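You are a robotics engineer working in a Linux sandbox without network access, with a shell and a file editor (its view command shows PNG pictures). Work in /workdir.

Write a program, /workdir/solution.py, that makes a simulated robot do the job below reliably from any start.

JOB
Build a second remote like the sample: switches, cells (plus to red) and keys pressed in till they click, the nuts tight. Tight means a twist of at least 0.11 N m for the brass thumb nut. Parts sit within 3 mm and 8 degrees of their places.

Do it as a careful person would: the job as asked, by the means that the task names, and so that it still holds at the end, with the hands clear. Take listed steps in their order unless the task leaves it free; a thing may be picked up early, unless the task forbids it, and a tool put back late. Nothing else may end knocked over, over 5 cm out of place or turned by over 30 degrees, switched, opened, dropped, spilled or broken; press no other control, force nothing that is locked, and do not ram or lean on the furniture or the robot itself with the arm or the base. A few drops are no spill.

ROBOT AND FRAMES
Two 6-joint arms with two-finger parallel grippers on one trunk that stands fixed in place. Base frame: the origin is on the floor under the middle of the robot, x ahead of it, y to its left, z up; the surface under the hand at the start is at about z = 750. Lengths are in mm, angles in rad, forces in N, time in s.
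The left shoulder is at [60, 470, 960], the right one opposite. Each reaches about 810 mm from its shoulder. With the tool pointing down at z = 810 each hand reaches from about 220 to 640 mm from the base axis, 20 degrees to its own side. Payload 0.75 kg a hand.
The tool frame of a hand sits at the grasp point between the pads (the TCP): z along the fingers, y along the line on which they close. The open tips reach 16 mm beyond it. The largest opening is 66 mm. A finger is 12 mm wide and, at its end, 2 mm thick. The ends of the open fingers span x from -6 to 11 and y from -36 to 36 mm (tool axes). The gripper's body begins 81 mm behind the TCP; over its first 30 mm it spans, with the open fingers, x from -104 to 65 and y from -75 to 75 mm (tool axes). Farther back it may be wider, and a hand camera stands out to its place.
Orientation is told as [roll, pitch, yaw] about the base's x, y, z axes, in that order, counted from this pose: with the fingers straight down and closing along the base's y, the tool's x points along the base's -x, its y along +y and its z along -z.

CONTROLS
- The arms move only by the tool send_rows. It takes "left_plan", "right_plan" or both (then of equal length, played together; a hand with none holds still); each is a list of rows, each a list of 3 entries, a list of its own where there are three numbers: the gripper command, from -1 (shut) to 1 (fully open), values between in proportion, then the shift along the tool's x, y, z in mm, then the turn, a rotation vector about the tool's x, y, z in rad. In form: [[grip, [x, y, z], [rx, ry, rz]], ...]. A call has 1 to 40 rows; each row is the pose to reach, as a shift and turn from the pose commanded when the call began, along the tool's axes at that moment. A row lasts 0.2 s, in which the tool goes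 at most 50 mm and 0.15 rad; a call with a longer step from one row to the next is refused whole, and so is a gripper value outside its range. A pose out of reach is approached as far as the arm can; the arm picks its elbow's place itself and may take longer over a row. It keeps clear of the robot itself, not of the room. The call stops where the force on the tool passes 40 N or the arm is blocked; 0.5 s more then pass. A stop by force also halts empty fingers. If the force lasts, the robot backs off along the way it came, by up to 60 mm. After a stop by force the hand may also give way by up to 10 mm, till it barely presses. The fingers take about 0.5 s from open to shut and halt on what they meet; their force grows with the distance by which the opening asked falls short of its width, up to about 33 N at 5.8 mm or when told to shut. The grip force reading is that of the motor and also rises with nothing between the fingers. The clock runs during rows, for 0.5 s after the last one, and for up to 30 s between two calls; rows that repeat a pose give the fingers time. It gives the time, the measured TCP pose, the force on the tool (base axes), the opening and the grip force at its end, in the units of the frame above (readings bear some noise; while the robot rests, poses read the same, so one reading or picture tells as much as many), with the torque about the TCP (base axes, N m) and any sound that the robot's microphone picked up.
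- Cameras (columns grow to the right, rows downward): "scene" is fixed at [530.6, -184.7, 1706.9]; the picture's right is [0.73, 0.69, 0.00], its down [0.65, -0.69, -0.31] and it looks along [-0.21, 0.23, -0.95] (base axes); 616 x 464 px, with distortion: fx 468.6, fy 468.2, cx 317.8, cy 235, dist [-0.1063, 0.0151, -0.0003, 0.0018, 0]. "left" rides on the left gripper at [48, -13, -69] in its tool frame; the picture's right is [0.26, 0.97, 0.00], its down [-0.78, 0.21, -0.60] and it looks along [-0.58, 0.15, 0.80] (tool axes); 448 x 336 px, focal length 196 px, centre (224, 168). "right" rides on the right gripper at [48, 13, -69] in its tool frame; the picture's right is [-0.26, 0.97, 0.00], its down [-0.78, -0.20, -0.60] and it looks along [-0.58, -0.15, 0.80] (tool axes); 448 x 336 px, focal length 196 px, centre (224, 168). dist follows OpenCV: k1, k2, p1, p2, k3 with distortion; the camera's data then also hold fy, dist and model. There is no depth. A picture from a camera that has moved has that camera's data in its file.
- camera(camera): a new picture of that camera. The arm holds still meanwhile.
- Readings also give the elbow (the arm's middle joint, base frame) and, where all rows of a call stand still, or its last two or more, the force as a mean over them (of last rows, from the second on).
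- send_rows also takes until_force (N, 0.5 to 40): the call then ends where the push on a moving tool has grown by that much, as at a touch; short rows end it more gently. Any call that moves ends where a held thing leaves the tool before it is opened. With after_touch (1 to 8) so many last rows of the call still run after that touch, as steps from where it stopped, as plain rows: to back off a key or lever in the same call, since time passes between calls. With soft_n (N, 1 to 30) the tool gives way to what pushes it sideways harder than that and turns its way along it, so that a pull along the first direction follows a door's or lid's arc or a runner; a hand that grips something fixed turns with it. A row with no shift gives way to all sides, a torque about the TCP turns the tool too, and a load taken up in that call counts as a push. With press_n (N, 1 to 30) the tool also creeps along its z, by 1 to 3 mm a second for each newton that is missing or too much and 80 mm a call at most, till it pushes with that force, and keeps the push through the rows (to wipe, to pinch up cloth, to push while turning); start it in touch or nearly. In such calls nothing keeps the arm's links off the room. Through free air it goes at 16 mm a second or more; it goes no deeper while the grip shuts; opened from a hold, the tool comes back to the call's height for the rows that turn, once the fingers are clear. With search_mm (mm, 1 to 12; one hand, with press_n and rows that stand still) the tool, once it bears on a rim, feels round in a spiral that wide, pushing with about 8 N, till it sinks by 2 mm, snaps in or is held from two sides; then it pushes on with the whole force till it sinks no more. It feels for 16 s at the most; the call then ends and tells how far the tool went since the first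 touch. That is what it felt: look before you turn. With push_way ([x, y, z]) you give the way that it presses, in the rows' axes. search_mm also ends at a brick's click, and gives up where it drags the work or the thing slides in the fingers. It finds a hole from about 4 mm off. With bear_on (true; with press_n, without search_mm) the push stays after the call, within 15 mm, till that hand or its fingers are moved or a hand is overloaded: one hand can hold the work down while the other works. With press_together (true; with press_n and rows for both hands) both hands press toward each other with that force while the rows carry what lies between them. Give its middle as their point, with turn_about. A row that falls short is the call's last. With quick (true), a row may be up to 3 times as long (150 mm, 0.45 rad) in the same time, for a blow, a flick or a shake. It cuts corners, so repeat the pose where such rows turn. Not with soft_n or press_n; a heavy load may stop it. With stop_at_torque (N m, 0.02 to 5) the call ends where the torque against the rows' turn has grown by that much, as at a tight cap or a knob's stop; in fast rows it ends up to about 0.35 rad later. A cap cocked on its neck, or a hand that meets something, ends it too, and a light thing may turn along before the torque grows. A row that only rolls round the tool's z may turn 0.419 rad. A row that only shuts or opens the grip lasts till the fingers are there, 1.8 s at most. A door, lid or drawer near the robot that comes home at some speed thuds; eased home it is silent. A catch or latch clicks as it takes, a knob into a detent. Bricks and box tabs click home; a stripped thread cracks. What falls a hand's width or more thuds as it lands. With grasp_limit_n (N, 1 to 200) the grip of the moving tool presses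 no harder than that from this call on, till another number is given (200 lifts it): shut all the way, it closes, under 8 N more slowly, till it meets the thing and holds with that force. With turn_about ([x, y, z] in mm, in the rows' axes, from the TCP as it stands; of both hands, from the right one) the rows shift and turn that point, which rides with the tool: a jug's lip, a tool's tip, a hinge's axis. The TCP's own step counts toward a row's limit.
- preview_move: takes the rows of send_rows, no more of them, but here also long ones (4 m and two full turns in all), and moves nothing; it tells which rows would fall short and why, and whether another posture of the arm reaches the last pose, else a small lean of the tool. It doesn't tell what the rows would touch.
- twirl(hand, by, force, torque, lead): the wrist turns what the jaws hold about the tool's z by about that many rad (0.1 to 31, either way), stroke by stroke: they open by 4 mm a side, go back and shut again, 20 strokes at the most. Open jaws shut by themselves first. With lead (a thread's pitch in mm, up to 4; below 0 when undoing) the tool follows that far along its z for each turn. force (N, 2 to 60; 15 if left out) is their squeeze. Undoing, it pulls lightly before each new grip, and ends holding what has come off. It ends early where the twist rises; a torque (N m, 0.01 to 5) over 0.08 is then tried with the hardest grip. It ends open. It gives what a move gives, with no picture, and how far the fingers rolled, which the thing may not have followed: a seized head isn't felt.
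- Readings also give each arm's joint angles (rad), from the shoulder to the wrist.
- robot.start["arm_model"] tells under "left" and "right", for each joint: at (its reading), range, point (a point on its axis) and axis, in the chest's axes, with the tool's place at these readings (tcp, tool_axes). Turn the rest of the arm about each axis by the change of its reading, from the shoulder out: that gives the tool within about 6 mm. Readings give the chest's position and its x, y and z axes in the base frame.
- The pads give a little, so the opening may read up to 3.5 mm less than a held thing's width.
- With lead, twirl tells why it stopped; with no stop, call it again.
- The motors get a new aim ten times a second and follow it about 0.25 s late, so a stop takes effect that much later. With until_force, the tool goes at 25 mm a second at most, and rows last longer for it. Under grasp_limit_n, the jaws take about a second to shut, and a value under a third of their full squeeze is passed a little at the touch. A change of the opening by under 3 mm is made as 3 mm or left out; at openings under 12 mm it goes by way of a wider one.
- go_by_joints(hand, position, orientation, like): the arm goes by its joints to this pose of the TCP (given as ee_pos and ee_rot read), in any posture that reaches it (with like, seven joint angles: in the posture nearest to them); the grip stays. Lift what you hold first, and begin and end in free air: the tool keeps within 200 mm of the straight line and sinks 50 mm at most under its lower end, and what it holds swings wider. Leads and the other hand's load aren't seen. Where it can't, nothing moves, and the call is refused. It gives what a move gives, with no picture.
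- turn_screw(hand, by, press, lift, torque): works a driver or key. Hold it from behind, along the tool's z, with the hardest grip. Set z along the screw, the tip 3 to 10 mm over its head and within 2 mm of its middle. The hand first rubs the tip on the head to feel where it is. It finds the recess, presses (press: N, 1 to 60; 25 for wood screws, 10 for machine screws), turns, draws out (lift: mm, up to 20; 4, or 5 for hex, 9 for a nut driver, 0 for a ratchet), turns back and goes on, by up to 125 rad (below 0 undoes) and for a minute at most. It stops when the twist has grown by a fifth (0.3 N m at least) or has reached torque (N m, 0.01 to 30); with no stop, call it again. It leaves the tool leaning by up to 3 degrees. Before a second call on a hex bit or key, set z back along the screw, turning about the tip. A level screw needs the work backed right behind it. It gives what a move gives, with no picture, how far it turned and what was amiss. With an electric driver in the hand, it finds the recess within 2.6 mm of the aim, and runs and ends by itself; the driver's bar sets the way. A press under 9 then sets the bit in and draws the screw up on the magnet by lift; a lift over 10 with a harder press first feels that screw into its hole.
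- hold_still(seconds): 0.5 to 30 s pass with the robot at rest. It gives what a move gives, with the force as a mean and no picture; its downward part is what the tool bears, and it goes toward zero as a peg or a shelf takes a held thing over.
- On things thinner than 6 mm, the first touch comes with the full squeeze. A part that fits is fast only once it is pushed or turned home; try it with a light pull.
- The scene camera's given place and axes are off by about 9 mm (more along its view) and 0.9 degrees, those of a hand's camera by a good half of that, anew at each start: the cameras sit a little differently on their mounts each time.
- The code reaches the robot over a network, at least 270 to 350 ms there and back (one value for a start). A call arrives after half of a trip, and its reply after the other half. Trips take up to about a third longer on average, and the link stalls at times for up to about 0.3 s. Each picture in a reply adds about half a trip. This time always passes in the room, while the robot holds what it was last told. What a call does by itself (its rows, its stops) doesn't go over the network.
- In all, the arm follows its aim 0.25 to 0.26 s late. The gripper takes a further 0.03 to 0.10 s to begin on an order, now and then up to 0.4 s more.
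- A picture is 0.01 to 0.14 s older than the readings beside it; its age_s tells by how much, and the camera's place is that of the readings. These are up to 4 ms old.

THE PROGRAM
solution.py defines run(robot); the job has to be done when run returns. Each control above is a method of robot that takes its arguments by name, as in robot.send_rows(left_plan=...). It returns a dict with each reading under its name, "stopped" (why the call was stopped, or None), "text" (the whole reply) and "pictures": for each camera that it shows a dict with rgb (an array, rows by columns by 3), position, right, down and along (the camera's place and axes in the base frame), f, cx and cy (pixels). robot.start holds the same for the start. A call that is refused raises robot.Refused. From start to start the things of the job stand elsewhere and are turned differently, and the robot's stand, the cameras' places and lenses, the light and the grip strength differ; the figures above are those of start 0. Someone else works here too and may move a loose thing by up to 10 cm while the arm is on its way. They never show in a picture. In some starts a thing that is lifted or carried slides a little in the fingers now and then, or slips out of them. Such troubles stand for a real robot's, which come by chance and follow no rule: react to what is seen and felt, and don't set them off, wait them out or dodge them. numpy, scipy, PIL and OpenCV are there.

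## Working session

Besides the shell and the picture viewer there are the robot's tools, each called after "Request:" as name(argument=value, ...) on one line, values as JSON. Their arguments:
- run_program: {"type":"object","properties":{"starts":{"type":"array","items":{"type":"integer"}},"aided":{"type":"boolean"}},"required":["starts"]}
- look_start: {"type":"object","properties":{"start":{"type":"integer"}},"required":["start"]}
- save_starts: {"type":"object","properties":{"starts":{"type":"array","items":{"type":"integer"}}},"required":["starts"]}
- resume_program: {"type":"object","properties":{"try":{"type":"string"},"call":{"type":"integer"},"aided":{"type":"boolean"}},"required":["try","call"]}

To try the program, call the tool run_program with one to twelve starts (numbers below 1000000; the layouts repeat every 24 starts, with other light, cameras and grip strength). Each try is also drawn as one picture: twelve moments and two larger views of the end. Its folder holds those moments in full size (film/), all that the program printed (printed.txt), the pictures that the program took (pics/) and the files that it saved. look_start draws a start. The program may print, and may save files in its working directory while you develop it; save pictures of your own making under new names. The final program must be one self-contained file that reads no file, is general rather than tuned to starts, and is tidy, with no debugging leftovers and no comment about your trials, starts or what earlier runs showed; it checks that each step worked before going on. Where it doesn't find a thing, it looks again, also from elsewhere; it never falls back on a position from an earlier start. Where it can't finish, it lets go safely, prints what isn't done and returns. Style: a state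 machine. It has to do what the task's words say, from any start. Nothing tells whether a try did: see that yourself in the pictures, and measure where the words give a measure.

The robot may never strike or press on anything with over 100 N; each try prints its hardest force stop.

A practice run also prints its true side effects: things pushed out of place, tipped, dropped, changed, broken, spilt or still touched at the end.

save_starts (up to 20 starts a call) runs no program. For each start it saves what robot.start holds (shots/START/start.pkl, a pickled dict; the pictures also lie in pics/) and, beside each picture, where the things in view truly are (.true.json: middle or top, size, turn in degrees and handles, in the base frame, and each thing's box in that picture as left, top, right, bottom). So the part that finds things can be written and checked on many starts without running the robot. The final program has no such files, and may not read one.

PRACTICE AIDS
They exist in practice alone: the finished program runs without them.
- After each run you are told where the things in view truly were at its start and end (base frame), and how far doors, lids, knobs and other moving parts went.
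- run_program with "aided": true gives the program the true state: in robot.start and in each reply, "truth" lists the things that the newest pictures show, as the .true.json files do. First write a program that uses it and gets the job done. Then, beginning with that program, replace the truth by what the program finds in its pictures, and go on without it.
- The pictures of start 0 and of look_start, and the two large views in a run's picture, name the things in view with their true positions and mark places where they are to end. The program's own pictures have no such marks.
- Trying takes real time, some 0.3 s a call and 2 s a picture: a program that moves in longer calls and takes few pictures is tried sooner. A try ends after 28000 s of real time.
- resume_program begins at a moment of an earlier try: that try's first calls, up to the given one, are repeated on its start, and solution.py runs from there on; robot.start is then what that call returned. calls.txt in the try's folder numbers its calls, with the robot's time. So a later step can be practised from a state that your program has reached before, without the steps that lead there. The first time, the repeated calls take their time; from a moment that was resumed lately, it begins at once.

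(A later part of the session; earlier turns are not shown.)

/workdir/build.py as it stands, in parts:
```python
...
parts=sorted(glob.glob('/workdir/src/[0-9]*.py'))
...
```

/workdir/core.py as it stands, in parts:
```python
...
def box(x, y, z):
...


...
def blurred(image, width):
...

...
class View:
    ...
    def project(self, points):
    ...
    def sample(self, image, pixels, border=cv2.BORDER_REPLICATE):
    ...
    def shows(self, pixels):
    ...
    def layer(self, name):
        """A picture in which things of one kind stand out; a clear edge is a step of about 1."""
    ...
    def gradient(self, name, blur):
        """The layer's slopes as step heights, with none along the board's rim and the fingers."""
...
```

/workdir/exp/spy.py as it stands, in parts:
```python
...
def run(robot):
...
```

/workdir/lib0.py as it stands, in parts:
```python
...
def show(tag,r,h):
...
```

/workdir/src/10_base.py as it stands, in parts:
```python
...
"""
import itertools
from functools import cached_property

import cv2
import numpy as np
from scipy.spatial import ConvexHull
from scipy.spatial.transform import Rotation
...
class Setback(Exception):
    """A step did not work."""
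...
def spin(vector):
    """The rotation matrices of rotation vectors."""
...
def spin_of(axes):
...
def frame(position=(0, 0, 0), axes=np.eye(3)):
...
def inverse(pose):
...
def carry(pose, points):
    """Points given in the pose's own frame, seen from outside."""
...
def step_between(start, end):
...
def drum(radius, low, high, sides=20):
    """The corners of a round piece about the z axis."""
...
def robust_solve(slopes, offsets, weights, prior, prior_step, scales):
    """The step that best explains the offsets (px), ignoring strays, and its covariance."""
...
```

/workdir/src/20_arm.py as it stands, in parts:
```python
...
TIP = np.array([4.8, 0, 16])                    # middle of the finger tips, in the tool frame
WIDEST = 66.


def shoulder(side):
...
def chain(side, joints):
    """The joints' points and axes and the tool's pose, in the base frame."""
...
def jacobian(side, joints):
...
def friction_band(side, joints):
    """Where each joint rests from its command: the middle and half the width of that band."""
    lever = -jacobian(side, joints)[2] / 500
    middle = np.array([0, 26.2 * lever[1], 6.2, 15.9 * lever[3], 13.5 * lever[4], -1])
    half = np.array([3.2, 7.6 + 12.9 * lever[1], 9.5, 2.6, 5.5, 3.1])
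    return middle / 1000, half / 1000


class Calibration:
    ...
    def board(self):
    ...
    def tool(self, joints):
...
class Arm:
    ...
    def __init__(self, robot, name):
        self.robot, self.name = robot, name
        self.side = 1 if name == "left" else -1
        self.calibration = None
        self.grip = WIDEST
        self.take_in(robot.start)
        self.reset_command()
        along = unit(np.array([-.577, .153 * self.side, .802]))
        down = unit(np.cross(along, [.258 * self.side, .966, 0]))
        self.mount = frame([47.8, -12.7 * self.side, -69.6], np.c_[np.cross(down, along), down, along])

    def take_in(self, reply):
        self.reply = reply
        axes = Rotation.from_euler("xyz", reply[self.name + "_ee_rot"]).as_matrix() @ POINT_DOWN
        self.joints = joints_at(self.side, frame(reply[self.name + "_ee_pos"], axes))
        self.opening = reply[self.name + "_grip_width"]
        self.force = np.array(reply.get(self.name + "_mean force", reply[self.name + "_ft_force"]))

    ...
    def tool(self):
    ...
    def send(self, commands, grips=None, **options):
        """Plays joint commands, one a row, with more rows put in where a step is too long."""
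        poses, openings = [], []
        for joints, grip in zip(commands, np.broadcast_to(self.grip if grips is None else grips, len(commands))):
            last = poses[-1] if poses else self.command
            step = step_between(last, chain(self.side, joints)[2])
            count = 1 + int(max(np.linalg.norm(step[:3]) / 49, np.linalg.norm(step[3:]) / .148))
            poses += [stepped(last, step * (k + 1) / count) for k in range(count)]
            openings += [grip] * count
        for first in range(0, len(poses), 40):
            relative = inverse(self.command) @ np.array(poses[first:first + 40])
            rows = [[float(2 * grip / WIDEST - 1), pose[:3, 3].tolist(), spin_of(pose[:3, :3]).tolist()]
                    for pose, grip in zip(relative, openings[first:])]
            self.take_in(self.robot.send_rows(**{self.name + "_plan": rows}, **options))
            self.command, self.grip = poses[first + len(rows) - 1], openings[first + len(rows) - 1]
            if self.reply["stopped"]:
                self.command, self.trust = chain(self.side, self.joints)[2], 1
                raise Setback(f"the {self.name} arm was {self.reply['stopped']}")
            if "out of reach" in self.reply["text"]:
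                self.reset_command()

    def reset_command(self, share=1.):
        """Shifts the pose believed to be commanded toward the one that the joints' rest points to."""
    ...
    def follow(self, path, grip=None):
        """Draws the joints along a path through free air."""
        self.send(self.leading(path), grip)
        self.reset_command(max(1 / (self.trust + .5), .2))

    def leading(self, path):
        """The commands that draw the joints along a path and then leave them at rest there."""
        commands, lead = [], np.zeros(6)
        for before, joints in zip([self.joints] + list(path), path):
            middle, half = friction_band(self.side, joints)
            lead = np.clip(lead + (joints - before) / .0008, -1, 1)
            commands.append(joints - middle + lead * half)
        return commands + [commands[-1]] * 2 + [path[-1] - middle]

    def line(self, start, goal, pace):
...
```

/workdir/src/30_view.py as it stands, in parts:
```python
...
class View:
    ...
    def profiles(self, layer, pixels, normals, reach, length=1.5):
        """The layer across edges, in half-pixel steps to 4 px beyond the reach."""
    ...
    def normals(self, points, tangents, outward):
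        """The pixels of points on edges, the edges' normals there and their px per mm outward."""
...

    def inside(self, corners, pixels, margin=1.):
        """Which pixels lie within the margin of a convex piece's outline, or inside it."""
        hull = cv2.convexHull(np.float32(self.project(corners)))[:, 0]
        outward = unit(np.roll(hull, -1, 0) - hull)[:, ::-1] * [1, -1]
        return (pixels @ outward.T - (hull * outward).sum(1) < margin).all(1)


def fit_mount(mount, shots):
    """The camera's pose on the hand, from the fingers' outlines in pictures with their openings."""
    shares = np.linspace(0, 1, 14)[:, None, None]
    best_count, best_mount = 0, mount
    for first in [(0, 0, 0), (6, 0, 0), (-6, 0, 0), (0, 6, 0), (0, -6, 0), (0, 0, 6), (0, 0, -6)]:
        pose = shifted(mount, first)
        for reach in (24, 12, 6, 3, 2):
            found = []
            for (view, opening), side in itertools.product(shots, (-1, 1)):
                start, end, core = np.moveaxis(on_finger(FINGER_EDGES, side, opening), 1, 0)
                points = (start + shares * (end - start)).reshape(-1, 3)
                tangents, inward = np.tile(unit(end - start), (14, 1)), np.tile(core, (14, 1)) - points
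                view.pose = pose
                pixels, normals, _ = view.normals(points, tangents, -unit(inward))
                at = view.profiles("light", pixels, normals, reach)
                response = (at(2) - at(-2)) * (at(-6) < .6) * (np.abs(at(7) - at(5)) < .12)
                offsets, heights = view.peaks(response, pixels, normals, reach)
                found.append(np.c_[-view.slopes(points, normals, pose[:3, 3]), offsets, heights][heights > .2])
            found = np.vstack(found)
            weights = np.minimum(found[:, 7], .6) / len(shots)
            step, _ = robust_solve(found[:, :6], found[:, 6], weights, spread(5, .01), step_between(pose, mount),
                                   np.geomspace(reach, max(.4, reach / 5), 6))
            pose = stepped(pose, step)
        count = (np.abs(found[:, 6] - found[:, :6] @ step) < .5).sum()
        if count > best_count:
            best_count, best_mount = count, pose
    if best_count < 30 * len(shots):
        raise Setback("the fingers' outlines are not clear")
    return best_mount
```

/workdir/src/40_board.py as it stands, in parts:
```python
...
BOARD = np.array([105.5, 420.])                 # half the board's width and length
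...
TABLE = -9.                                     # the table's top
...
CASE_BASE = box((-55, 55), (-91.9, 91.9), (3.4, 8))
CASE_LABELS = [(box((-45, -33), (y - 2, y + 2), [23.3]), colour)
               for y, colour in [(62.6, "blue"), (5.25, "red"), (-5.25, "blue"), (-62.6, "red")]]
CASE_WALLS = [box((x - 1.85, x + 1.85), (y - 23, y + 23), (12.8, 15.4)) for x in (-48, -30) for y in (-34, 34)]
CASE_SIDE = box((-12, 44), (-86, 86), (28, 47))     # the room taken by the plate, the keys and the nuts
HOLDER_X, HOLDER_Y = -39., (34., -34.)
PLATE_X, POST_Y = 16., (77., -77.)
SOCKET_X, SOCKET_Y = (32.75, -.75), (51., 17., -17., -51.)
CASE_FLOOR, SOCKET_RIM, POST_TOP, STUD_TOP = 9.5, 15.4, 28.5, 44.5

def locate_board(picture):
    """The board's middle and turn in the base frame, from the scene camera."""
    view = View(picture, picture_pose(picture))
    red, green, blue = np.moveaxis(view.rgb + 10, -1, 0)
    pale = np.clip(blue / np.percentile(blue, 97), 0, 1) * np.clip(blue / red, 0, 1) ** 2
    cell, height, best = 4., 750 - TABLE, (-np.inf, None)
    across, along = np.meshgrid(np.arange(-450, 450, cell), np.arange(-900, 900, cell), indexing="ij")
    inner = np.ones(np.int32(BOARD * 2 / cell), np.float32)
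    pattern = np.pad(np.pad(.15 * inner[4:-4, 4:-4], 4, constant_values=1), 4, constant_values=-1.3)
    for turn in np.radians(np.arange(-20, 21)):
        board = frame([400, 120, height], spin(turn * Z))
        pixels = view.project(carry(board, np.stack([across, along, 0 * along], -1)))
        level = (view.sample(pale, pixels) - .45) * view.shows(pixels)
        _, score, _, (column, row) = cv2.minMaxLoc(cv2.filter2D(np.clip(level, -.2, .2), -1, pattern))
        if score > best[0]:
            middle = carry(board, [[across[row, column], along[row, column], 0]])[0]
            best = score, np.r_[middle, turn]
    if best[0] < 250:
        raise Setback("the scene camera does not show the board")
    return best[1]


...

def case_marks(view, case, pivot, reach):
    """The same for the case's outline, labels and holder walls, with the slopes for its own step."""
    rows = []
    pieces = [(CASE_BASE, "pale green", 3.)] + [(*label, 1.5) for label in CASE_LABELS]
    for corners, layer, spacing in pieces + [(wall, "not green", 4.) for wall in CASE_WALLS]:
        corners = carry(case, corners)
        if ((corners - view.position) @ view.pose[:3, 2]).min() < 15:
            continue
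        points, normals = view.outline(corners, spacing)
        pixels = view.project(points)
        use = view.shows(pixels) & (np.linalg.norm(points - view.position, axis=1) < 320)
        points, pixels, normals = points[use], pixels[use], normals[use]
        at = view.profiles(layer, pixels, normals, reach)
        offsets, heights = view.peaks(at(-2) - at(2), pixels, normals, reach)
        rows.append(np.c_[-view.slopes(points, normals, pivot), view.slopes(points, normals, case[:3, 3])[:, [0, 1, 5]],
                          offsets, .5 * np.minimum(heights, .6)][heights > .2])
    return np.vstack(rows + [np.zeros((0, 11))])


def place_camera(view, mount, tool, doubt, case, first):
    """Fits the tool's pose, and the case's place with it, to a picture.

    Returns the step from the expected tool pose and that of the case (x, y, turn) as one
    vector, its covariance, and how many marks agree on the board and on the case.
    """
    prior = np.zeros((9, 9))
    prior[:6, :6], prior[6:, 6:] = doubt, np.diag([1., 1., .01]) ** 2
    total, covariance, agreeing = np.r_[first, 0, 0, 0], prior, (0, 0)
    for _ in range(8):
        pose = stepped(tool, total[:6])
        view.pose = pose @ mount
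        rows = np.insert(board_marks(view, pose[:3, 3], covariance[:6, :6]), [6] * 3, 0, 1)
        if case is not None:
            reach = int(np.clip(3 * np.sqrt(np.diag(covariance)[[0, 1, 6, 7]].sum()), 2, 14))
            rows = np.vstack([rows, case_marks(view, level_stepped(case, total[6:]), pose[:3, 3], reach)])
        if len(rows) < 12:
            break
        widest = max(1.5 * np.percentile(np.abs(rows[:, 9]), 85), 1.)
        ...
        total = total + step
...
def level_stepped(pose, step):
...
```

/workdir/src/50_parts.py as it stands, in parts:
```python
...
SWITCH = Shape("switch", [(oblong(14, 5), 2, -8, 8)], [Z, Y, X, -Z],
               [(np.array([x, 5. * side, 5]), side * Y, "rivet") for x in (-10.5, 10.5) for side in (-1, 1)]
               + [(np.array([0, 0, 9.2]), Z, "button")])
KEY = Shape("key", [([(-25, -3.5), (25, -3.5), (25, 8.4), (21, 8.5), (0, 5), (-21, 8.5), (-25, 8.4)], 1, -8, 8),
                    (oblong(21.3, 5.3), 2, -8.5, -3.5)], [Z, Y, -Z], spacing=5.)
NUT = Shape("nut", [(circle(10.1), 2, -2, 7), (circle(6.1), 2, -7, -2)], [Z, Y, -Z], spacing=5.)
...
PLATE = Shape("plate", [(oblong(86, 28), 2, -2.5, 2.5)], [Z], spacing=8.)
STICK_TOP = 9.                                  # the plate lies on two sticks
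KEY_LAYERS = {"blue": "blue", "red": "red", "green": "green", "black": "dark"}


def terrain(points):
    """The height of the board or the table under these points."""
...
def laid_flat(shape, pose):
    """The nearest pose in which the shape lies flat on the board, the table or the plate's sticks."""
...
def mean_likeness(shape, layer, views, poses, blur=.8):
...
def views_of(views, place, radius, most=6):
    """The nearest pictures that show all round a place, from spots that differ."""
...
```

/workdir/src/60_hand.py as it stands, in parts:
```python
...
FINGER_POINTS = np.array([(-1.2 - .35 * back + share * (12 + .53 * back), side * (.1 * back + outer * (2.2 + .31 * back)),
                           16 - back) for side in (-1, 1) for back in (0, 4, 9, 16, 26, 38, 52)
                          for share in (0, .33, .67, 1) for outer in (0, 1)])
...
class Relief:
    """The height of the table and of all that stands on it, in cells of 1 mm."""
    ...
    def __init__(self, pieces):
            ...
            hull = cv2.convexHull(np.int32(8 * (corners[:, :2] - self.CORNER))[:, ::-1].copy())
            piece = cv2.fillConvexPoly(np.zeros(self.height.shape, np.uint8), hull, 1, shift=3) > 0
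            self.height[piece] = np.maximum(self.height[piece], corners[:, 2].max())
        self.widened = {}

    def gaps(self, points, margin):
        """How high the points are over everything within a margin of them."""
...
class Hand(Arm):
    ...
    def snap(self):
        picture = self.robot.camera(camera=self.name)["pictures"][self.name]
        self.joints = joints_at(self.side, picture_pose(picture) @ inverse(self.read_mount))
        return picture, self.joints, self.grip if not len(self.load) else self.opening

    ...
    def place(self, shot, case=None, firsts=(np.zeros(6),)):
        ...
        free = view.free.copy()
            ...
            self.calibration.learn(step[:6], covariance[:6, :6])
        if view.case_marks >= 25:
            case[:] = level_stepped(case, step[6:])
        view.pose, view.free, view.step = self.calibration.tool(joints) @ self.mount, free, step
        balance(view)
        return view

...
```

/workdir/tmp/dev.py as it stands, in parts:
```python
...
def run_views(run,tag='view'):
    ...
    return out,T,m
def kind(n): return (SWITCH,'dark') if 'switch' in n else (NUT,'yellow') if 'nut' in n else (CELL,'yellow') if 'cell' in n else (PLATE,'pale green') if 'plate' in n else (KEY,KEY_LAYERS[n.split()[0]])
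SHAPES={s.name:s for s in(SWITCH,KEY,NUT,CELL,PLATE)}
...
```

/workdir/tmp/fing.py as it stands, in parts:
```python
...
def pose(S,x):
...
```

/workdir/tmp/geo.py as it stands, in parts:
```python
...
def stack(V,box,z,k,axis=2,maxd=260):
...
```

View /workdir/tmp/a.png

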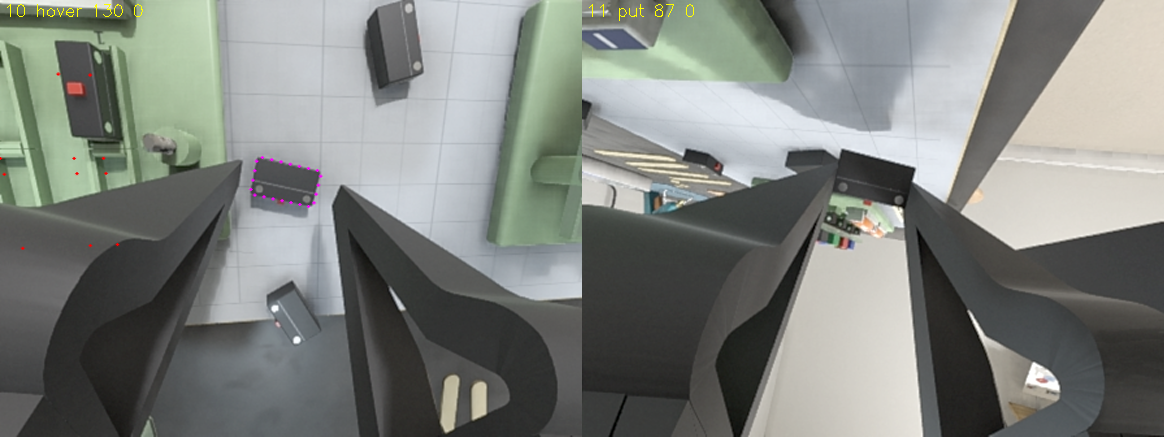

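```bash
cd /workdir; df -h . | tail -1; ls runs/011_start24/pics | head -8; ls runs/011_start24/pics | wc -l; head -5 runs/011_start24/calls.txt; grep -n camera runs/011_start24/calls.txt | sed -n '1,3p;40,43p'; du -sh runs; export OMP_NUM_THREADS=1; cat > tmp/o2.py <<'E'
from dev import *
import warnings;warnings.simplefilter('ignore')
def ortho(views,z,xs,ys):
    g=np.stack(np.meshgrid(xs,ys,[z],indexing='ij'),-1)[:,:,0]
    st=[]
    for v in views:
        p=v.project(g);ok=v.shows(p)&(np.linalg.norm(g-v.position,axis=-1)<400)&((g-v.position)@v.pose[:3,2]>30)
        if ok.mean()>.02: st.append(np.where(ok[...,None],v.sample(v.rgb/v.white,p),np.nan))
    return np.nanmedian(np.array(st,np.float32),0)
V,T,m=run_views('007_start24');ims=[]
for z in(-5,8,20,32,44):
    o=ortho(V,z,np.arange(120,300.),np.arange(-480,481.));ims.append((np.clip(np.nan_to_num(o)*.8,0,1)**.6*255).astype(np.uint8))
cv2.imwrite('tmp/a.png',cv2.resize(np.vstack(ims),None,fx=1.3,fy=1.3)[...,::-1])
E
python3 tmp/o2.py
```

```text
/dev/vda        252G  2.3G   79G   3% /
113_left.json
113_left.png
116_left.json
116_left.png
118_left.json
118_left.png
126_left.json
126_left.png
40
1 3.7 s send_rows
2 7.9 s send_rows
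3 8.2 s camera
4 10.2 s send_rows
5 10.5 s camera
3:3 8.2 s camera
5:5 10.5 s camera
7:7 12.8 s camera
89:89 195.6 s camera
91:91 201.1 s camera
93:93 206.7 s camera
100:100 222.2 s camera
585M	runs
```

View /workdir/tmp/a.png

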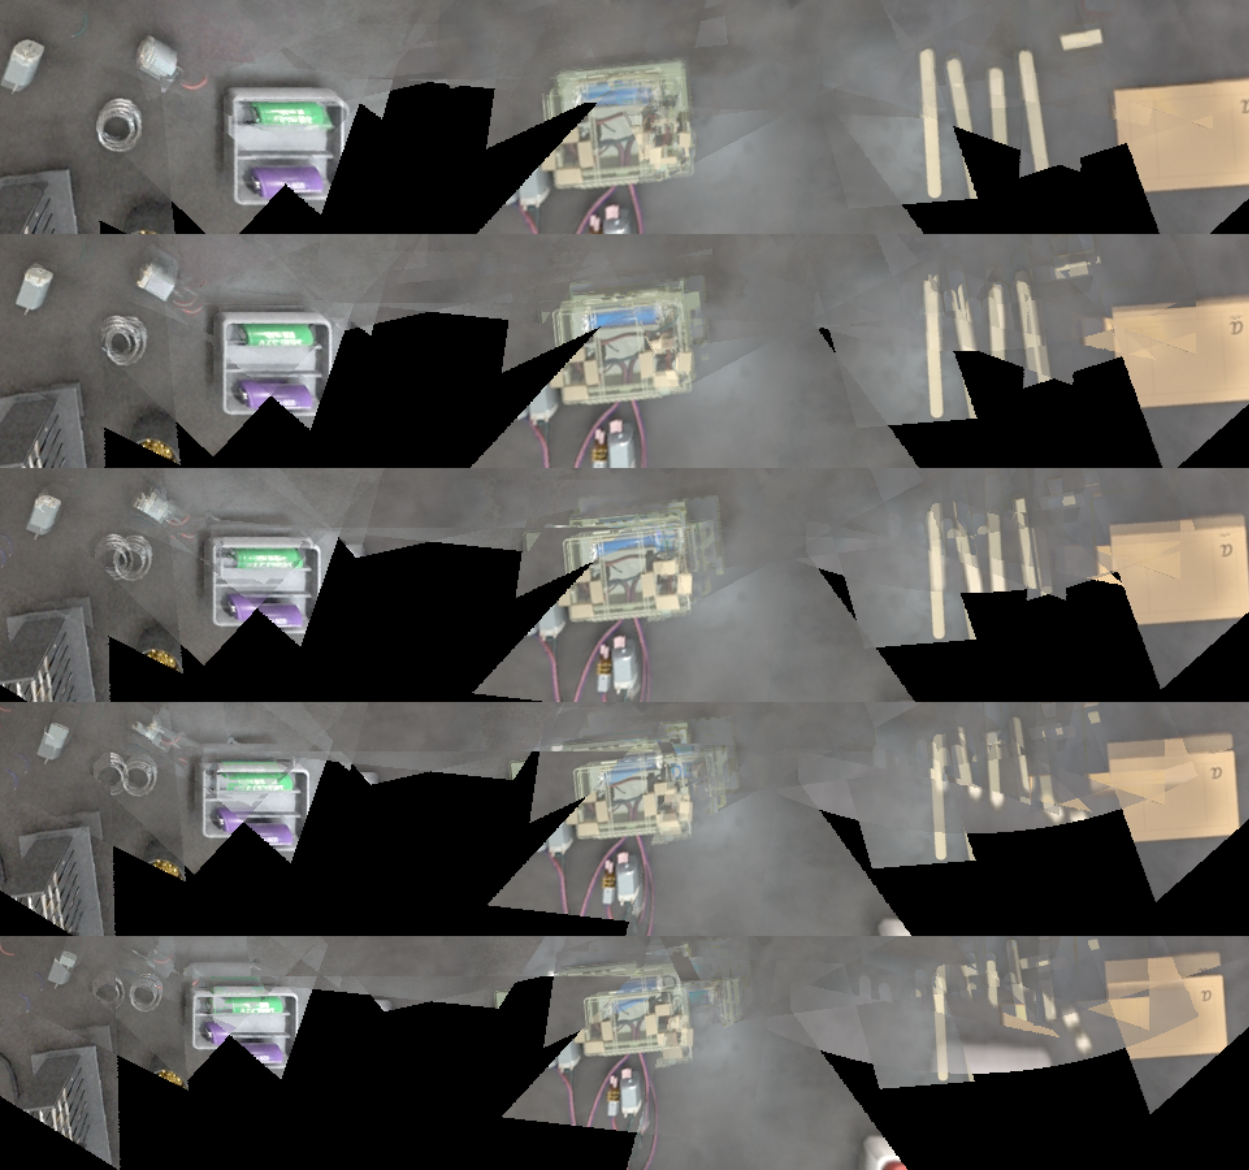

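```bash
cd /workdir; export OMP_NUM_THREADS=1; cat > tmp/o3.py <<'E'
from dev import *
import warnings;warnings.simplefilter('ignore')
for run in('007_start24','007_start27','007_start44'):
    V,T,m=run_views(run)
    if run[-2:]=='44': V=[v for v in V if v.hand=='left']
    pts=[(t['name'][:10],np.array(t['centre'])-m+[0,0,3]) for t in T if 'switch' not in t['name']]+[('case',np.array([55,0,8])),('table',np.array([140,150,-9])),('stick',np.array([60+31,-220+33,9])),('floor',np.array([-150,200,0])),('sheet',np.array([-70,-300,0]))]
    out=[]
    for n,p in pts:
        if 'nut' in n: p=p+[4,0,0]
        g=p+box((-1,0,1),(-2,0,2),[0]);c=[v.sample(v.rgb/v.white,v.project(g)) for v in V if v.shows(v.project(g)).all() and np.linalg.norm(v.position-p)<290]
        if c: c=np.median(np.vstack(c),0);out.append('%s %s'%(n,c.round(2)))
    print(run,'; '.join(out))
E
python3 tmp/o3.py
```

```text
007_start24 clear key  [0.72 0.85 0.68]; orange cel [1.2  0.82 0.62]; orange cel [1.18 0.86 0.67]; brass thum [0.57 0.39 0.1 ]; brass thum [0.5  0.4  0.12]; blue rocke [0.4  0.57 1.06]; red rocker [1.12 0.43 0.4 ]; green rock [0.27 0.67 0.38]; case [0.73 0.83 0.73]; table [0.33 0.32 0.31]; stick [1.01 0.94 0.74]; floor [0.92 0.83 0.72]; sheet [1.04 1.03 1.03]
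007_start27 clear key  [0.73 0.86 0.68]; orange cel [1.13 0.71 0.5 ]; orange cel [1.21 0.82 0.59]; brass thum [0.51 0.39 0.15]; brass thum [0.55 0.4  0.16]; blue rocke [0.41 0.56 1.05]; red rocker [1.19 0.46 0.42]; green rock [0.49 0.88 0.58]; case [0.67 0.79 0.59]; table [0.34 0.34 0.34]; stick [0.91 0.85 0.69]; floor [0.65 0.63 0.62]; sheet [1.05 1.04 1.04]
007_start44 clear key  [0.68 0.82 0.65]; orange cel [1.3  0.99 0.86]; orange cel [1.26 0.85 0.71]; brass thum [0.34 0.23 0.03]; brass thum [0.49 0.33 0.07]; blue rocke [0.29 0.45 0.92]; red rocker [0.99 0.34 0.3 ]; green rock [0.34 0.81 0.47]; case [0.9  1.05 0.79]; table [0.31 0.3  0.28]; stick [0.9  0.87 0.69]; floor [0.79 0.74 0.67]; sheet [1.04 1.04 1.04]
```

```bash
cd /workdir; export OMP_NUM_THREADS=1; cat > tmp/o4.py <<'E'
from dev import *
import warnings;warnings.simplefilter('ignore')
ims=[]
for run in('007_start24','007_start27'):
    V,T,m=run_views(run);t=time.time()
    g=np.stack(np.meshgrid(np.arange(-160,181.,1.5),np.arange(-480,481.,1.5),[0.],indexing='ij'),-1)[:,:,0]
    st=[];sp=[]
    for v in V:
        p=v.project(g);ok=v.shows(p)&(np.linalg.norm(g-v.position,axis=-1)<290)&((g-v.position)@v.pose[:3,2]>30)
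        L=blurred(v.sample(v.layer('shade'),p),.7);gx,gy=np.gradient(L)
        end=np.abs(np.abs(g[...,1])-420)<12
        e=np.minimum(np.abs(np.where(end,np.where(np.abs(g[...,0])<95,gx,0),gy)),.12)*(cv2.erode(ok.astype(np.uint8),np.ones((5,5))))
        ok=cv2.erode(ok.astype(np.uint8),np.ones((9,9)))>0
        st.append(np.where(ok,blurred(e,3.5),np.nan))
        s=v.sample(np.maximum(cv2.dilate(np.maximum(v.layer('rivet'),v.layer('button')),np.ones((11,11))),0),p)
        sp.append(np.where(ok,blurred(s,2),np.nan))
    o=np.nanmedian(np.array(st,np.float32),0);o2=np.nanmedian(np.array(sp,np.float32),0);print(time.time()-t)
    ims+=[(np.clip(np.nan_to_num(o)/.05,0,1)*255).astype(np.uint8),(np.clip(np.nan_to_num(o2),0,1)*255).astype(np.uint8)]
cv2.imwrite('tmp/a.png',cv2.resize(np.vstack(ims),None,fx=1.4,fy=1.4))
E
python3 tmp/o4.py
```

```text
0.8590006828308105
0.8306739330291748
```

View /workdir/tmp/a.png

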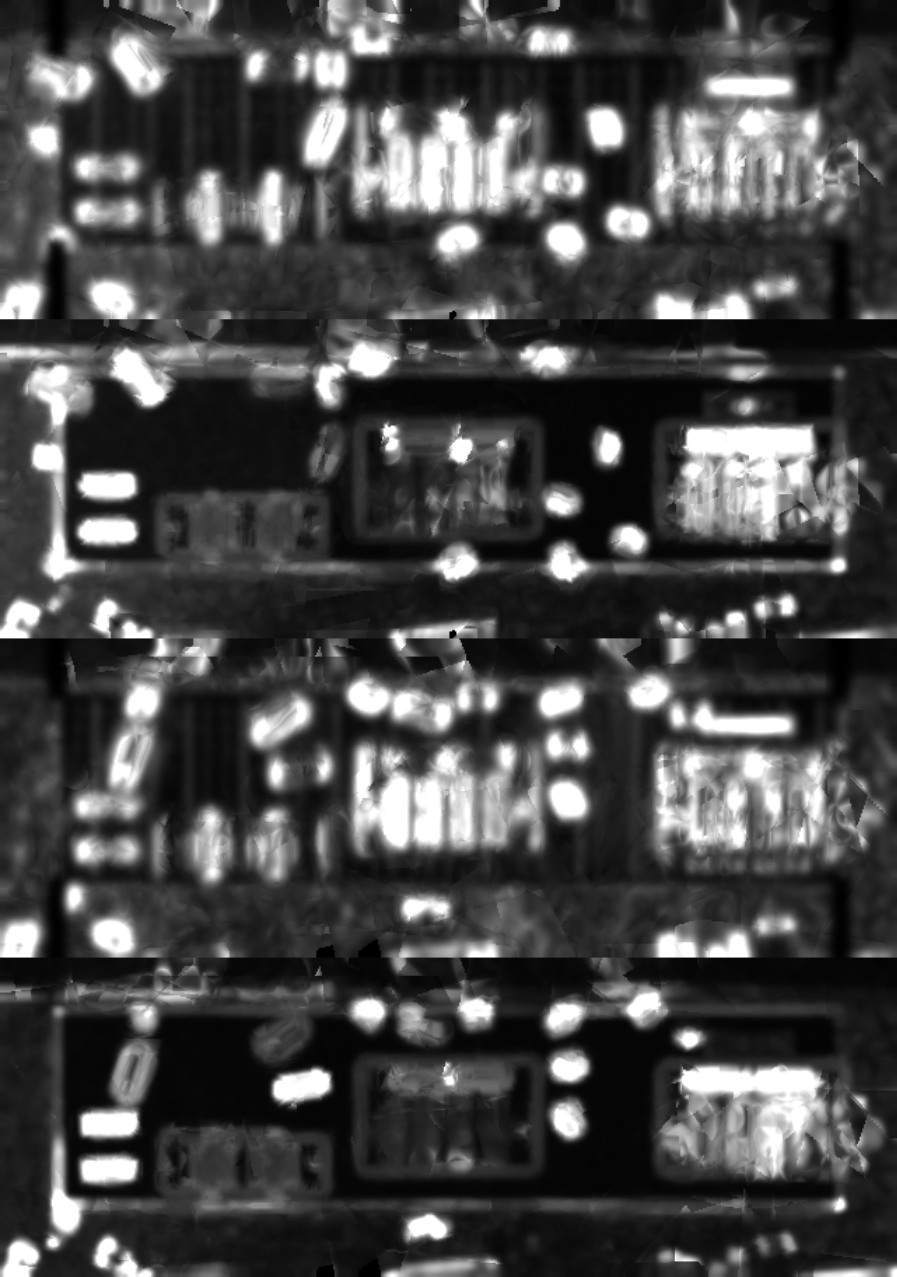

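```bash
cd /workdir; python3 - <<'E'
import re
def sub(path, old, new, count=1):
    s=open(path).read(); assert old in s, (path, old); open(path,'w').write(s.replace(old,new,count))
sub('src/10_base.py','from functools import cached_property\n','')
a='src/20_arm.py'
sub(a,'WIDEST = 66.\n','WIDEST = 66.\nSTIFFNESS = np.array([43, 265, 227, 100, 100, 30]) * 1000.     # of the joints, in N mm per rad\n')
sub(a,'[3.2, 7.6 + 12.9 * lever[1], 9.5, 2.6, 5.5, 3.1]','[3., 6.5 + 14.5 * lever[1], 7.5, 2., 4., 2.5]')
sub(a,'''        self.grip = WIDEST
        self.take_in''','''        self.grip = WIDEST
        self.heard = ""
        self.take_in''')
sub(a,'''        self.reply = reply
''','''        self.reply = reply
        self.heard += str(reply.get("heard", ""))
''')
sub(a,'''                self.command, self.trust = chain(self.side, self.joints)[2], 1
                raise''','''                self.reset_command()
                if "now the measured one" in self.reply["stopped"]:
                    self.command = chain(self.side, self.joints)[2]
                raise''')
sub(a,'(joints - before) / .0008','(joints - before) / .0015')
sub(a,'max(1 / (self.trust + .5), .2)','max(1 / (self.trust + .5), .25)')
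s=open(a).read()
s+='''
    def lower(self, goal, pace=2.):
        """Goes straight to a pose; what is in the way is pressed lightly, as the joints are soft."""
        self.send(self.leading(self.line(self.tool, goal, pace))[:-1])

    def tip_slopes(self):
        """The finger tips' step for a turn of each joint."""
        slopes = np.kron(np.eye(2), self.calibration.board[:3, :3].T) @ jacobian(self.side, self.joints)
        slopes[:3] += np.cross(slopes[3:].T, self.tool[:3, :3] @ TIP).T
        return slopes

    def pressing(self, force):
        """The command with which the tips press straight down where they are."""
        middle, half = friction_band(self.side, self.joints)
        levers = -self.tip_slopes()[2]
        return self.joints - middle + levers * force / STIFFNESS + .7 * half * np.clip(levers * force / 300, -1, 1)

    def press(self, force):
        self.send([self.pressing(force)] * 2)

    def wiggle(self, radius, turn, force):
        """Presses lightly while the wrist takes the tips round a spiral, and rocks them."""
        shares = np.linspace(0, 1, 20)
        steps = np.c_[radius * np.sqrt(shares) * [np.cos(17 * shares), np.sin(17 * shares)][0],
                      radius * np.sqrt(shares) * np.sin(17 * shares), turn * np.sin(26 * shares)]
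        turns = np.linalg.solve(self.tip_slopes()[[0, 1, 5], 3:], steps.T).T
        turns += np.sign(np.gradient(turns, axis=0)) * friction_band(self.side, self.joints)[1][3:]
        self.send(self.pressing(force) + np.pad(turns, ((0, 1), (3, 0))))
'''
s=s.replace("[np.cos(17 * shares), np.sin(17 * shares)][0]","np.cos(17 * shares)")
open(a,'w').write(s)
v='src/30_view.py';s=open(v).read()
i=s.index('    def inside(');j=s.index('def fit_mount');open(v,'w').write(s[:i].rstrip('\n')+'\n\n\n'+s[j:])
b='src/40_board.py'
sub(b,'''CASE_SIDE = box((-12, 44), (-86, 86), (28, 47))     # the room taken by the plate, the keys and the nuts
''','')
sub(b,'''def case_marks(view, case, pivot, reach):''','''def case_marks(view, case, pivot, margin):''')
sub(b,'''        points, pixels, normals = points[use], pixels[use], normals[use]
        at = view.profiles(layer, pixels, normals, reach)
''','''        points, pixels, normals = points[use], pixels[use], normals[use]
        reach = np.clip(margin * view.focal[0] / ((points - view.position) @ view.pose[:3, 2]), 2, 36)
        at = view.profiles(layer, pixels, normals, int(reach.max(initial=0) + 1))
''')
sub(b,'''    prior = np.zeros((9, 9))
    prior[:6, :6], prior[6:, 6:] = doubt, np.diag([1., 1., .01]) ** 2
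''','''    prior = block_diag(doubt, case.doubt if case else np.eye(3))
''')
sub(b,'''        if case is not None:
            reach = int(np.clip(3 * np.sqrt(np.diag(covariance)[[0, 1, 6, 7]].sum()), 2, 14))
            rows = np.vstack([rows, case_marks(view, level_stepped(case, total[6:]), pose[:3, 3], reach)])
''','''        if case:
            margin = 2 * np.sqrt(np.diag(covariance)[[0, 1, 6, 7]].sum())
            rows = np.vstack([rows, case_marks(view, level_stepped(case.pose, total[6:]), pose[:3, 3], margin)])
''')
sub(b,'''def locate_board(picture):''','''class Case:
    """Where a case stands, and the covariance of its x, y and turn."""

    def __init__(self, pose):
        self.pose, self.doubt = pose, np.zeros((3, 3))
        self.unsettle(1)

    def unsettle(self, shift):
        """Allows for its having been pushed about that far."""
        self.doubt = self.doubt + np.diag([shift, shift, shift / 100]) ** 2


def oblong_pattern(half, cell):
    """Weights that favour a filled oblong with nothing like it round about."""
    inner = np.full(np.int32(half * 2 / cell) - 8, .15, np.float32)
    return np.pad(np.pad(inner, 4, constant_values=1), 4, constant_values=-1.3)


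def locate_board(picture):''')
sub(b,'''    inner = np.ones(np.int32(BOARD * 2 / cell), np.float32)
    pattern = np.pad(np.pad(.15 * inner[4:-4, 4:-4], 4, constant_values=1), 4, constant_values=-1.3)
''','''    pattern = oblong_pattern(BOARD, cell)
''')
sub('src/10_base.py','from scipy.spatial import ConvexHull','from scipy.linalg import block_diag\nfrom scipy.spatial import ConvexHull')
h='src/60_hand.py'
sub(h,'''        if view.case_marks >= 25:
            case[:] = level_stepped(case, step[6:])
        view.pose, view.free, view.step = self.calibration.tool(joints) @ self.mount, free, step
''','''        if view.case_marks >= 25:
            case.pose, case.doubt = level_stepped(case.pose, step[6:]), covariance[6:, 6:]
            case.unsettle(.6)
        view.pose, view.free = self.calibration.tool(joints) @ self.mount, free
''')
sub(h,'''        picture = self.robot.camera(camera=self.name)["pictures"][self.name]
''','''        reply = self.robot.camera(camera=self.name)
        picture = reply["pictures"][self.name]
        self.heard += str(reply.get("heard", ""))
''')
sub(h,'''            piece = cv2.fillConvexPoly(np.zeros(self.height.shape, np.uint8), hull, 1, shift=3) > 0
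            self.height[piece] = np.maximum(self.height[piece], corners[:, 2].max())
        self.widened = {}
''','''            cv2.fillConvexPoly(self.height, hull, float(corners[:, 2].max()), shift=3)
        self.widened = {}

    def under(self, points):
        return points[..., 2] - self.gaps(points, 0)
''')
sub(h,'(0, 4, 9, 16, 26, 38, 52)','(0, 4, 9, 15, 22, 30, 40, 52)')
sub('src/50_parts.py','''KEY_LAYERS = {"blue": "blue", "red": "red", "green": "green", "black": "dark"}
''','''KEY_COLOURS = ("blue", "red", "green", "black")
LAYERS = {"blue": "blue", "red": "red", "green": "green", "black": "dark", "orange": "yellow", "brass": "yellow",
          "pale green": "pale green"}          # in which layer a thing of each colour stands out
''')
sub('tmp/dev.py','KEY_LAYERS','LAYERS')
E
cat > src/75_bench.py <<'E'


# ---------------------------------------------------------------------------- what stands on the bench

def place_at(x, y, z, turn=0.):
    return frame([x, y, z], spin(turn * Z))


SWITCH_SEATS = [place_at(x, y, CASE_FLOOR + 8) for y in SOCKET_Y for x in SOCKET_X]
CELL_SEATS = [place_at(HOLDER_X, y, CASE_FLOOR + 7, -np.pi / 2) for y in HOLDER_Y]
PLATE_SEAT = place_at(PLATE_X, 0, POST_TOP + 2.5, np.pi / 2)
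KEY_SEATS = [place_at(PLATE_X, y, POST_TOP + 8.5) for y in SOCKET_Y]
NUT_SEATS = [place_at(PLATE_X, y, POST_TOP + 12) for y in POST_Y]
CASE_PIECES = ([box((-55, 55), (-92, 92), [CASE_FLOOR])] + CASE_WALLS
               + [box((x - 16, x + 16), (y - 7, y + 7), [SOCKET_RIM]) for x in SOCKET_X for y in SOCKET_Y]
               + [corners * [1.8, 1, 1] - [.8 * HOLDER_X, 0, 0] for corners, _ in CASE_LABELS]
               + [drum(radius, 0, top) + [PLATE_X, y, 0] for y in POST_Y for radius, top in ((6.5, POST_TOP), (4, STUD_TOP))])
SAMPLE_PIECES = [box((-57, 57), (-94, 94), [26]), box((-14, 46), (-90, 90), [50])]
# What a part lies on or between at first, in its own frame.
RESTS = {PLATE: [box((x - 5, x + 5), (-35, 35), [-2.5]) for x in (-33, 33)],
         CELL: [box((-16, 16), (y - 2, y + 2), [-4]) for y in (-10, 10)]}
BENCH_SPOTS = box(np.linspace(-135, 140, 12), np.linspace(-445, 420, 36), [0])


class Part:
    def __init__(self, shape, colour, pose):
        self.shape, self.colour, self.pose = shape, colour, pose
        self.layer = LAYERS[colour]
        self.seat = None                        # its pose in the case, once it is fitted
        self.setbacks = 0

    @property
    def place(self):
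        return self.pose[:3, 3]

    @property
    def corners(self):
        return carry(self.pose, self.shape.corners)

    def likeness(self, views):
        return mean_likeness(self.shape, self.layer, views, self.pose[None])[0]


def hues(colours):
    """For white-balanced colours: red less green and green less blue, as shares of the brightest."""
    return -np.diff(colours, axis=-1) / (colours.max(-1, keepdims=True) + .02)


def is_colour(colours, name):
    known = {"grey": (0, 0), "wood": (.08, .17), "pale green": (-.14, .2), "orange": (.3, .17), "brass": (.27, .52),
             "blue": (-.16, -.47), "red": (.6, .03), "green": (-.48, .38)}
    nearest = np.linalg.norm(hues(colours)[..., None, :] - np.array(list(known.values())), axis=-1).argmin(-1)
    dark = (colours.max(-1) < .55) & (nearest <= 2) | (colours.max(-1) < .25)
    return dark if name == "black" else (nearest == list(known).index(name)) & ~dark


class Mosaic:
    """The bench from straight above, pieced together from views; it keeps track of what is accounted for."""
    CELL, LOW, HIGH = 2., np.array([-200, -560]), np.array([220, 560])

    def __init__(self, views, ground):
        cells = np.moveaxis(np.mgrid[self.LOW[0]:self.HIGH[0]:self.CELL, self.LOW[1]:self.HIGH[1]:self.CELL], 0, -1)
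        self.points = np.dstack([cells, blurred(np.float32(ground(np.dstack([cells, cells[..., 0]]))), 4) + 6])
        at_end = np.abs(np.abs(cells[..., 1]) - BOARD[1]) < 14
        stack = []
        for view in views:
            pixels = view.project(self.points)
            seen = view.shows(pixels) & (np.linalg.norm(self.points - view.position, axis=-1) < 290)
            seen = cv2.erode(np.uint8(seen), np.ones((5, 5))) > 0
            across, along = np.abs(np.gradient(blurred(view.sample(view.layer("shade"), pixels), .5)))
            edges = np.minimum(np.where(at_end, across * (np.abs(cells[..., 0]) < BOARD[0] - 10), along), .16) * seen
            spots = cv2.dilate(np.clip(np.maximum(view.layer("rivet"), view.layer("button")), 0, 1), np.ones((11, 11)))
            detail = blurred(np.float32(edges), 2.6) / .07 + view.sample(spots, pixels)
            stack.append(np.where(seen[..., None], np.dstack([view.sample(view.rgb / view.white, pixels), detail]), 99))
        stack = np.sort(np.float32(stack), 0)
        count = (stack[..., :1] < 99).sum(0, keepdims=True)
        middle = sum(np.take_along_axis(stack, index // 2, 0)[0] for index in (np.maximum(count - 1, 0), count)) / 2
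        self.seen = count[0, ..., 0] > 0
        self.colours, self.detail = middle[..., :3], middle[..., 3]
        self.open = np.uint8(self.seen)

    def close(self, corners, margin):
        """Takes the ground under a convex piece for accounted for."""
        hull = cv2.convexHull(np.int32((corners[:, :2] - self.LOW) / self.CELL + .5)[:, ::-1].copy())
        cv2.fillConvexPoly(self.open, hull, 0)
        cv2.polylines(self.open, [hull], True, 0, int(2 * margin / self.CELL + 1))

    def mask(self, colour):
        return np.float32(is_colour(self.colours, colour) & (self.open > 0))

    def oblong(self, half):
        """The pose of the best pale green oblong of this size, or None."""
        pattern = oblong_pattern(np.array(half), self.CELL)
        size = int(np.hypot(*pattern.shape)) | 1
        evidence, best = self.mask("pale green"), (.42 * pattern[pattern > 0].sum(), None)
        for turn in range(0, 180, 2):
            warp = cv2.getRotationMatrix2D((np.array(pattern.shape[::-1]) - 1) / 2, turn, 1)
            warp[:, 2] += (size - np.array(pattern.shape[::-1])) / 2
            _, score, _, (column, row) = cv2.minMaxLoc(cv2.filter2D(evidence, -1, cv2.warpAffine(pattern, warp, (size, size))))
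            if score > best[0]:
                best = score, place_at(*self.points[row, column, :2], 0, np.radians(turn))
        return best[1]

    def blob(self, colour):
        """The middle of the best patch of this colour, or None."""
        evidence = self.mask(colour)
        if colour == "black":
            evidence *= np.minimum(self.detail + terrain(self.points) / -TABLE * .5, 1.5) / 1.2
        _, height, _, (column, row) = cv2.minMaxLoc(blurred(evidence, 3) * self.open)
        return self.points[row, column] if height > .3 else None


def fit_case(views, pose):
    """Fits a case to the views, either way round."""
    fits = []
    for turn in (0, np.pi):
        fitted = pose @ place_at(0, 0, 0, turn)
        for margin in (6, 4, 2, 2):
            rows = np.vstack([case_marks(view, fitted, fitted[:3, 3], margin) for view in views])[:, 6:]
            step, _ = robust_solve(rows[:, :3], rows[:, 3], rows[:, 4], np.diag([25, 25, .01]), np.zeros(3), (3, 2, 1))
            fitted = level_stepped(fitted, step)
        fits.append(((np.abs(rows[:, 3]) < 1).sum(), fitted))
    return Case(max(fits, key=lambda fit: fit[0])[1])


def colour_share(views, points, colour):
    """How much of what the views show at these points has this colour."""
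    shown = [view.sample(view.rgb / view.white, pixels)[view.shows(pixels)]
             for view in views for pixels in [view.project(points)]]
    return is_colour(np.vstack(shown), colour).mean() if sum(map(len, shown)) else 0.


def key_order(views, case):
    """The colours of the keys on a case, and how well they show."""
    tops = [carry(case.pose @ seat, box(np.arange(-18, 19, 4), (-3, 0, 3), [6])) for seat in KEY_SEATS]
    shares = [{colour: colour_share(views_of(views, top.mean(0), 10) or views, top, colour) for colour in KEY_COLOURS}
              for top in tops]
    return max(((order, np.mean([share[colour] for share, colour in zip(shares, order)]))
                for order in itertools.permutations(KEY_COLOURS)), key=lambda fit: fit[1])


class Bench:
    """What is known of the case, the sample and the parts."""

    def __init__(self):
        self.case = self.sample = self.order = None
        self.parts, self.clutter = [], []

    def pieces(self):
        """The pieces of the case and of what is fitted to it."""
        fitted = [part for part in self.parts if part.seat is not None]
        for part in fitted:
            part.pose = self.case.pose @ part.seat
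        return [carry(self.case.pose, piece) for piece in CASE_PIECES if self.case] + [part.corners for part in fitted]

    def relief(self, without=None):
        if not (self.case and self.sample):
            return Relief([box((-150, 150), (-460, 460), [62])])
        return Relief(self.pieces() + self.clutter + [carry(self.sample.pose, piece) for piece in SAMPLE_PIECES]
                      + [part.corners for part in self.parts if part.seat is None and part is not without])

    def match(self, shape, colour, views, place, span):
        """The part of this kind that best fits the views near a place, and its likeness."""
        on_case = (np.abs(carry(inverse(self.case.pose), [place])[0, :2]) < CASE_BASE.max(0)[:2] + 5).all()
        ground = Relief(self.pieces()).under if on_case else terrain
        pose, score = match(shape, LAYERS[colour], views, place, span, ground)
        return Part(shape, colour, pose), score

    def find_cases(self, views, mosaic):
        for _ in range(2):
            if (pose := mosaic.oblong(CASE_BASE.max(0)[:2])) is None:
                break
            found = fit_case(views, pose)
            mosaic.close(carry(found.pose, CASE_BASE), 2)
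            order, share = key_order(views, found)
            if self.case and self.sample:
                is_sample = np.diff([np.linalg.norm(step_between(pose, old.pose)[:2]) for old in (self.sample, self.case)]) > 0
            else:
                is_sample = share > .4
            if is_sample:
                self.sample, self.order = found, self.order or order
            else:
                self.case = found
        if not (self.case and self.sample):
            raise Setback("the case and the sample are not both in sight")

    def take_stock(self, views, kinds):
        """Finds the case, the sample and the loose parts of these kinds (shape, colour) that the views show."""
        self.find_cases(views, Mosaic(views, terrain))
        mosaic = Mosaic(views, Relief(self.pieces()).under)
        mosaic.close(carry(self.sample.pose, CASE_BASE), 12)
        for part in list(self.parts):
            near = views_of(views, part.place, 15)
            if part.seat is None and len(near) > 1 and part.likeness(near) < .3:
                self.parts.remove(part)
            else:
                mosaic.close(part.corners, 4)
        loose = [(part.shape, part.colour) for part in self.parts if part.seat is None]
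        missing = Counter(kinds) - Counter(loose)
        for colour in sorted({colour for _, colour in missing}, key=list(LAYERS).index, reverse=True):
            finds = sorted(self.candidates(views, mosaic, colour, {shape for shape, of in kinds if of == colour}),
                           key=lambda find: -find[1])
            for part, score in finds:
                if missing[part.shape, colour] > 0 and score > .45:
                    missing[part.shape, colour] -= 1
                    self.parts.append(part)
                    self.clutter += [carry(laid_flat(part.shape, part.pose), rest) for rest in RESTS.get(part.shape, [])]

    def candidates(self, views, mosaic, colour, shapes):
        if colour == "pale green":
            opened = mosaic.open.copy()
            mosaic.close(carry(self.case.pose, CASE_BASE), 2)
            pose, mosaic.open = mosaic.oblong(PLATE.corners.max(0)[:2]), opened
            if pose is not None and (near := views_of(views, pose[:3, 3], 60)):
                yield self.match(PLATE, colour, near, pose[:3, 3], 3)
            return
        for _ in range(14):
            if (place := mosaic.blob(colour)) is None:
                return
            mosaic.close(place + drum(5, 0, 0), 3)
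            if near := views_of(views, place, 15):
                part, score = max((self.match(shape, colour, near, place, min(shape.radius / 2, 12)) for shape in shapes),
                                  key=lambda find: find[1])
                known = min((np.linalg.norm(part.place - other.place) for other in self.parts), default=99) < 8
                if score > .45 and not known:
                    mosaic.close(part.corners, 5)
                    yield part, score
E
sed -i 's/^import itertools$/import itertools\nfrom collections import Counter/' src/10_base.py
python3 build.py; cat > tmp/d1.py <<'E'
from dev import *
KINDS=[(SWITCH,'black')]*8+[(CELL,'orange')]*2+[(NUT,'brass')]*2+[(PLATE,'pale green')]+[(KEY,c) for c in KEY_COLOURS]
oc=Bench.candidates
def cand(s,*a):
    for p,sc in oc(s,*a):
        p.score=sc;print('   ',p.shape.name,p.colour,p.place,'%.2f'%sc) if '-v' in sys.argv else 0;yield p,sc
Bench.candidates=cand
for run in [a for a in sys.argv[1:] if a!='-v']:
    V,T,m=run_views(run);t=time.time();b=Bench();b.take_stock(V,KINDS)
    print(run,'%.0fs'%(time.time()-t),len(b.parts),b.case.pose[:2,3],spin_of(b.case.pose[:3,:3])[2].round(3),b.sample.pose[:2,3],spin_of(b.sample.pose[:3,:3])[2].round(3),b.order,key_order(V,b.sample)[1],key_order(V,b.case)[1])
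    for t in T:
        d=min((np.linalg.norm(p.place+m-t['centre']),p.score) for p in b.parts if p.shape is kind(t['name'])[0])
        print('%.1f/%.1f'%d,end=' ')
    print()
E
OMP_NUM_THREADS=1 python3 tmp/d1.py 007_start24 007_start27 -v
```

```text
Traceback (most recent call last):
  File "/workdir/tmp/d1.py", line 9, in <module>
    V,T,m=run_views(run);t=time.time();b=Bench();b.take_stock(V,KINDS)
                                                 ~~~~~~~~~~~~^^^^^^^^^
  File "/workdir/core.py", line 1453, in take_stock
    self.find_cases(views, Mosaic(views, terrain))
    ~~~~~~~~~~~~~~~^^^^^^^^^^^^^^^^^^^^^^^^^^^^^^^
  File "/workdir/core.py", line 1449, in find_cases
    raise Setback("the case and the sample are not both in sight")
core.Setback: the case and the sample are not both in sight
```

```bash
cd /workdir; export OMP_NUM_THREADS=1; cat > tmp/d2.py <<'E'
from dev import *
V,T,m=run_views(sys.argv[1]);t=time.time();M=Mosaic(V,terrain);print(time.time()-t)
for _ in range(3):
    p=M.oblong(CASE_BASE.max(0)[:2]);print(None if p is None else (p[:2,3],spin_of(p[:3,:3])))
    if p is None: break
    c=fit_case(V,p);print(c.pose[:2,3],spin_of(c.pose[:3,:3]),key_order(V,c));M.close(carry(c.pose,CASE_BASE),2)
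cols={'pale green':(170,255,170),'orange':(255,140,0),'brass':(160,130,0),'blue':(0,0,255),'red':(255,0,0),'green':(0,140,0),'black':(0,0,0),'wood':(230,210,170)}
im=np.full(M.colours.shape,200,np.uint8)
for n,c in cols.items(): im[is_colour(M.colours,n)&M.seen]=c
cv2.imwrite('tmp/a.png',cv2.resize(im,None,fx=2,fy=2,interpolation=0)[...,::-1])
E
python3 tmp/d2.py 007_start24
```

```text
0.7124979496002197
(array([10.,  0.]), array([0., 0., 0.]))
[9.23 0.15] [ 0.  0. -0.] (('green', 'blue', 'black', 'red'), np.float64(0.05265642704267909))
None
```

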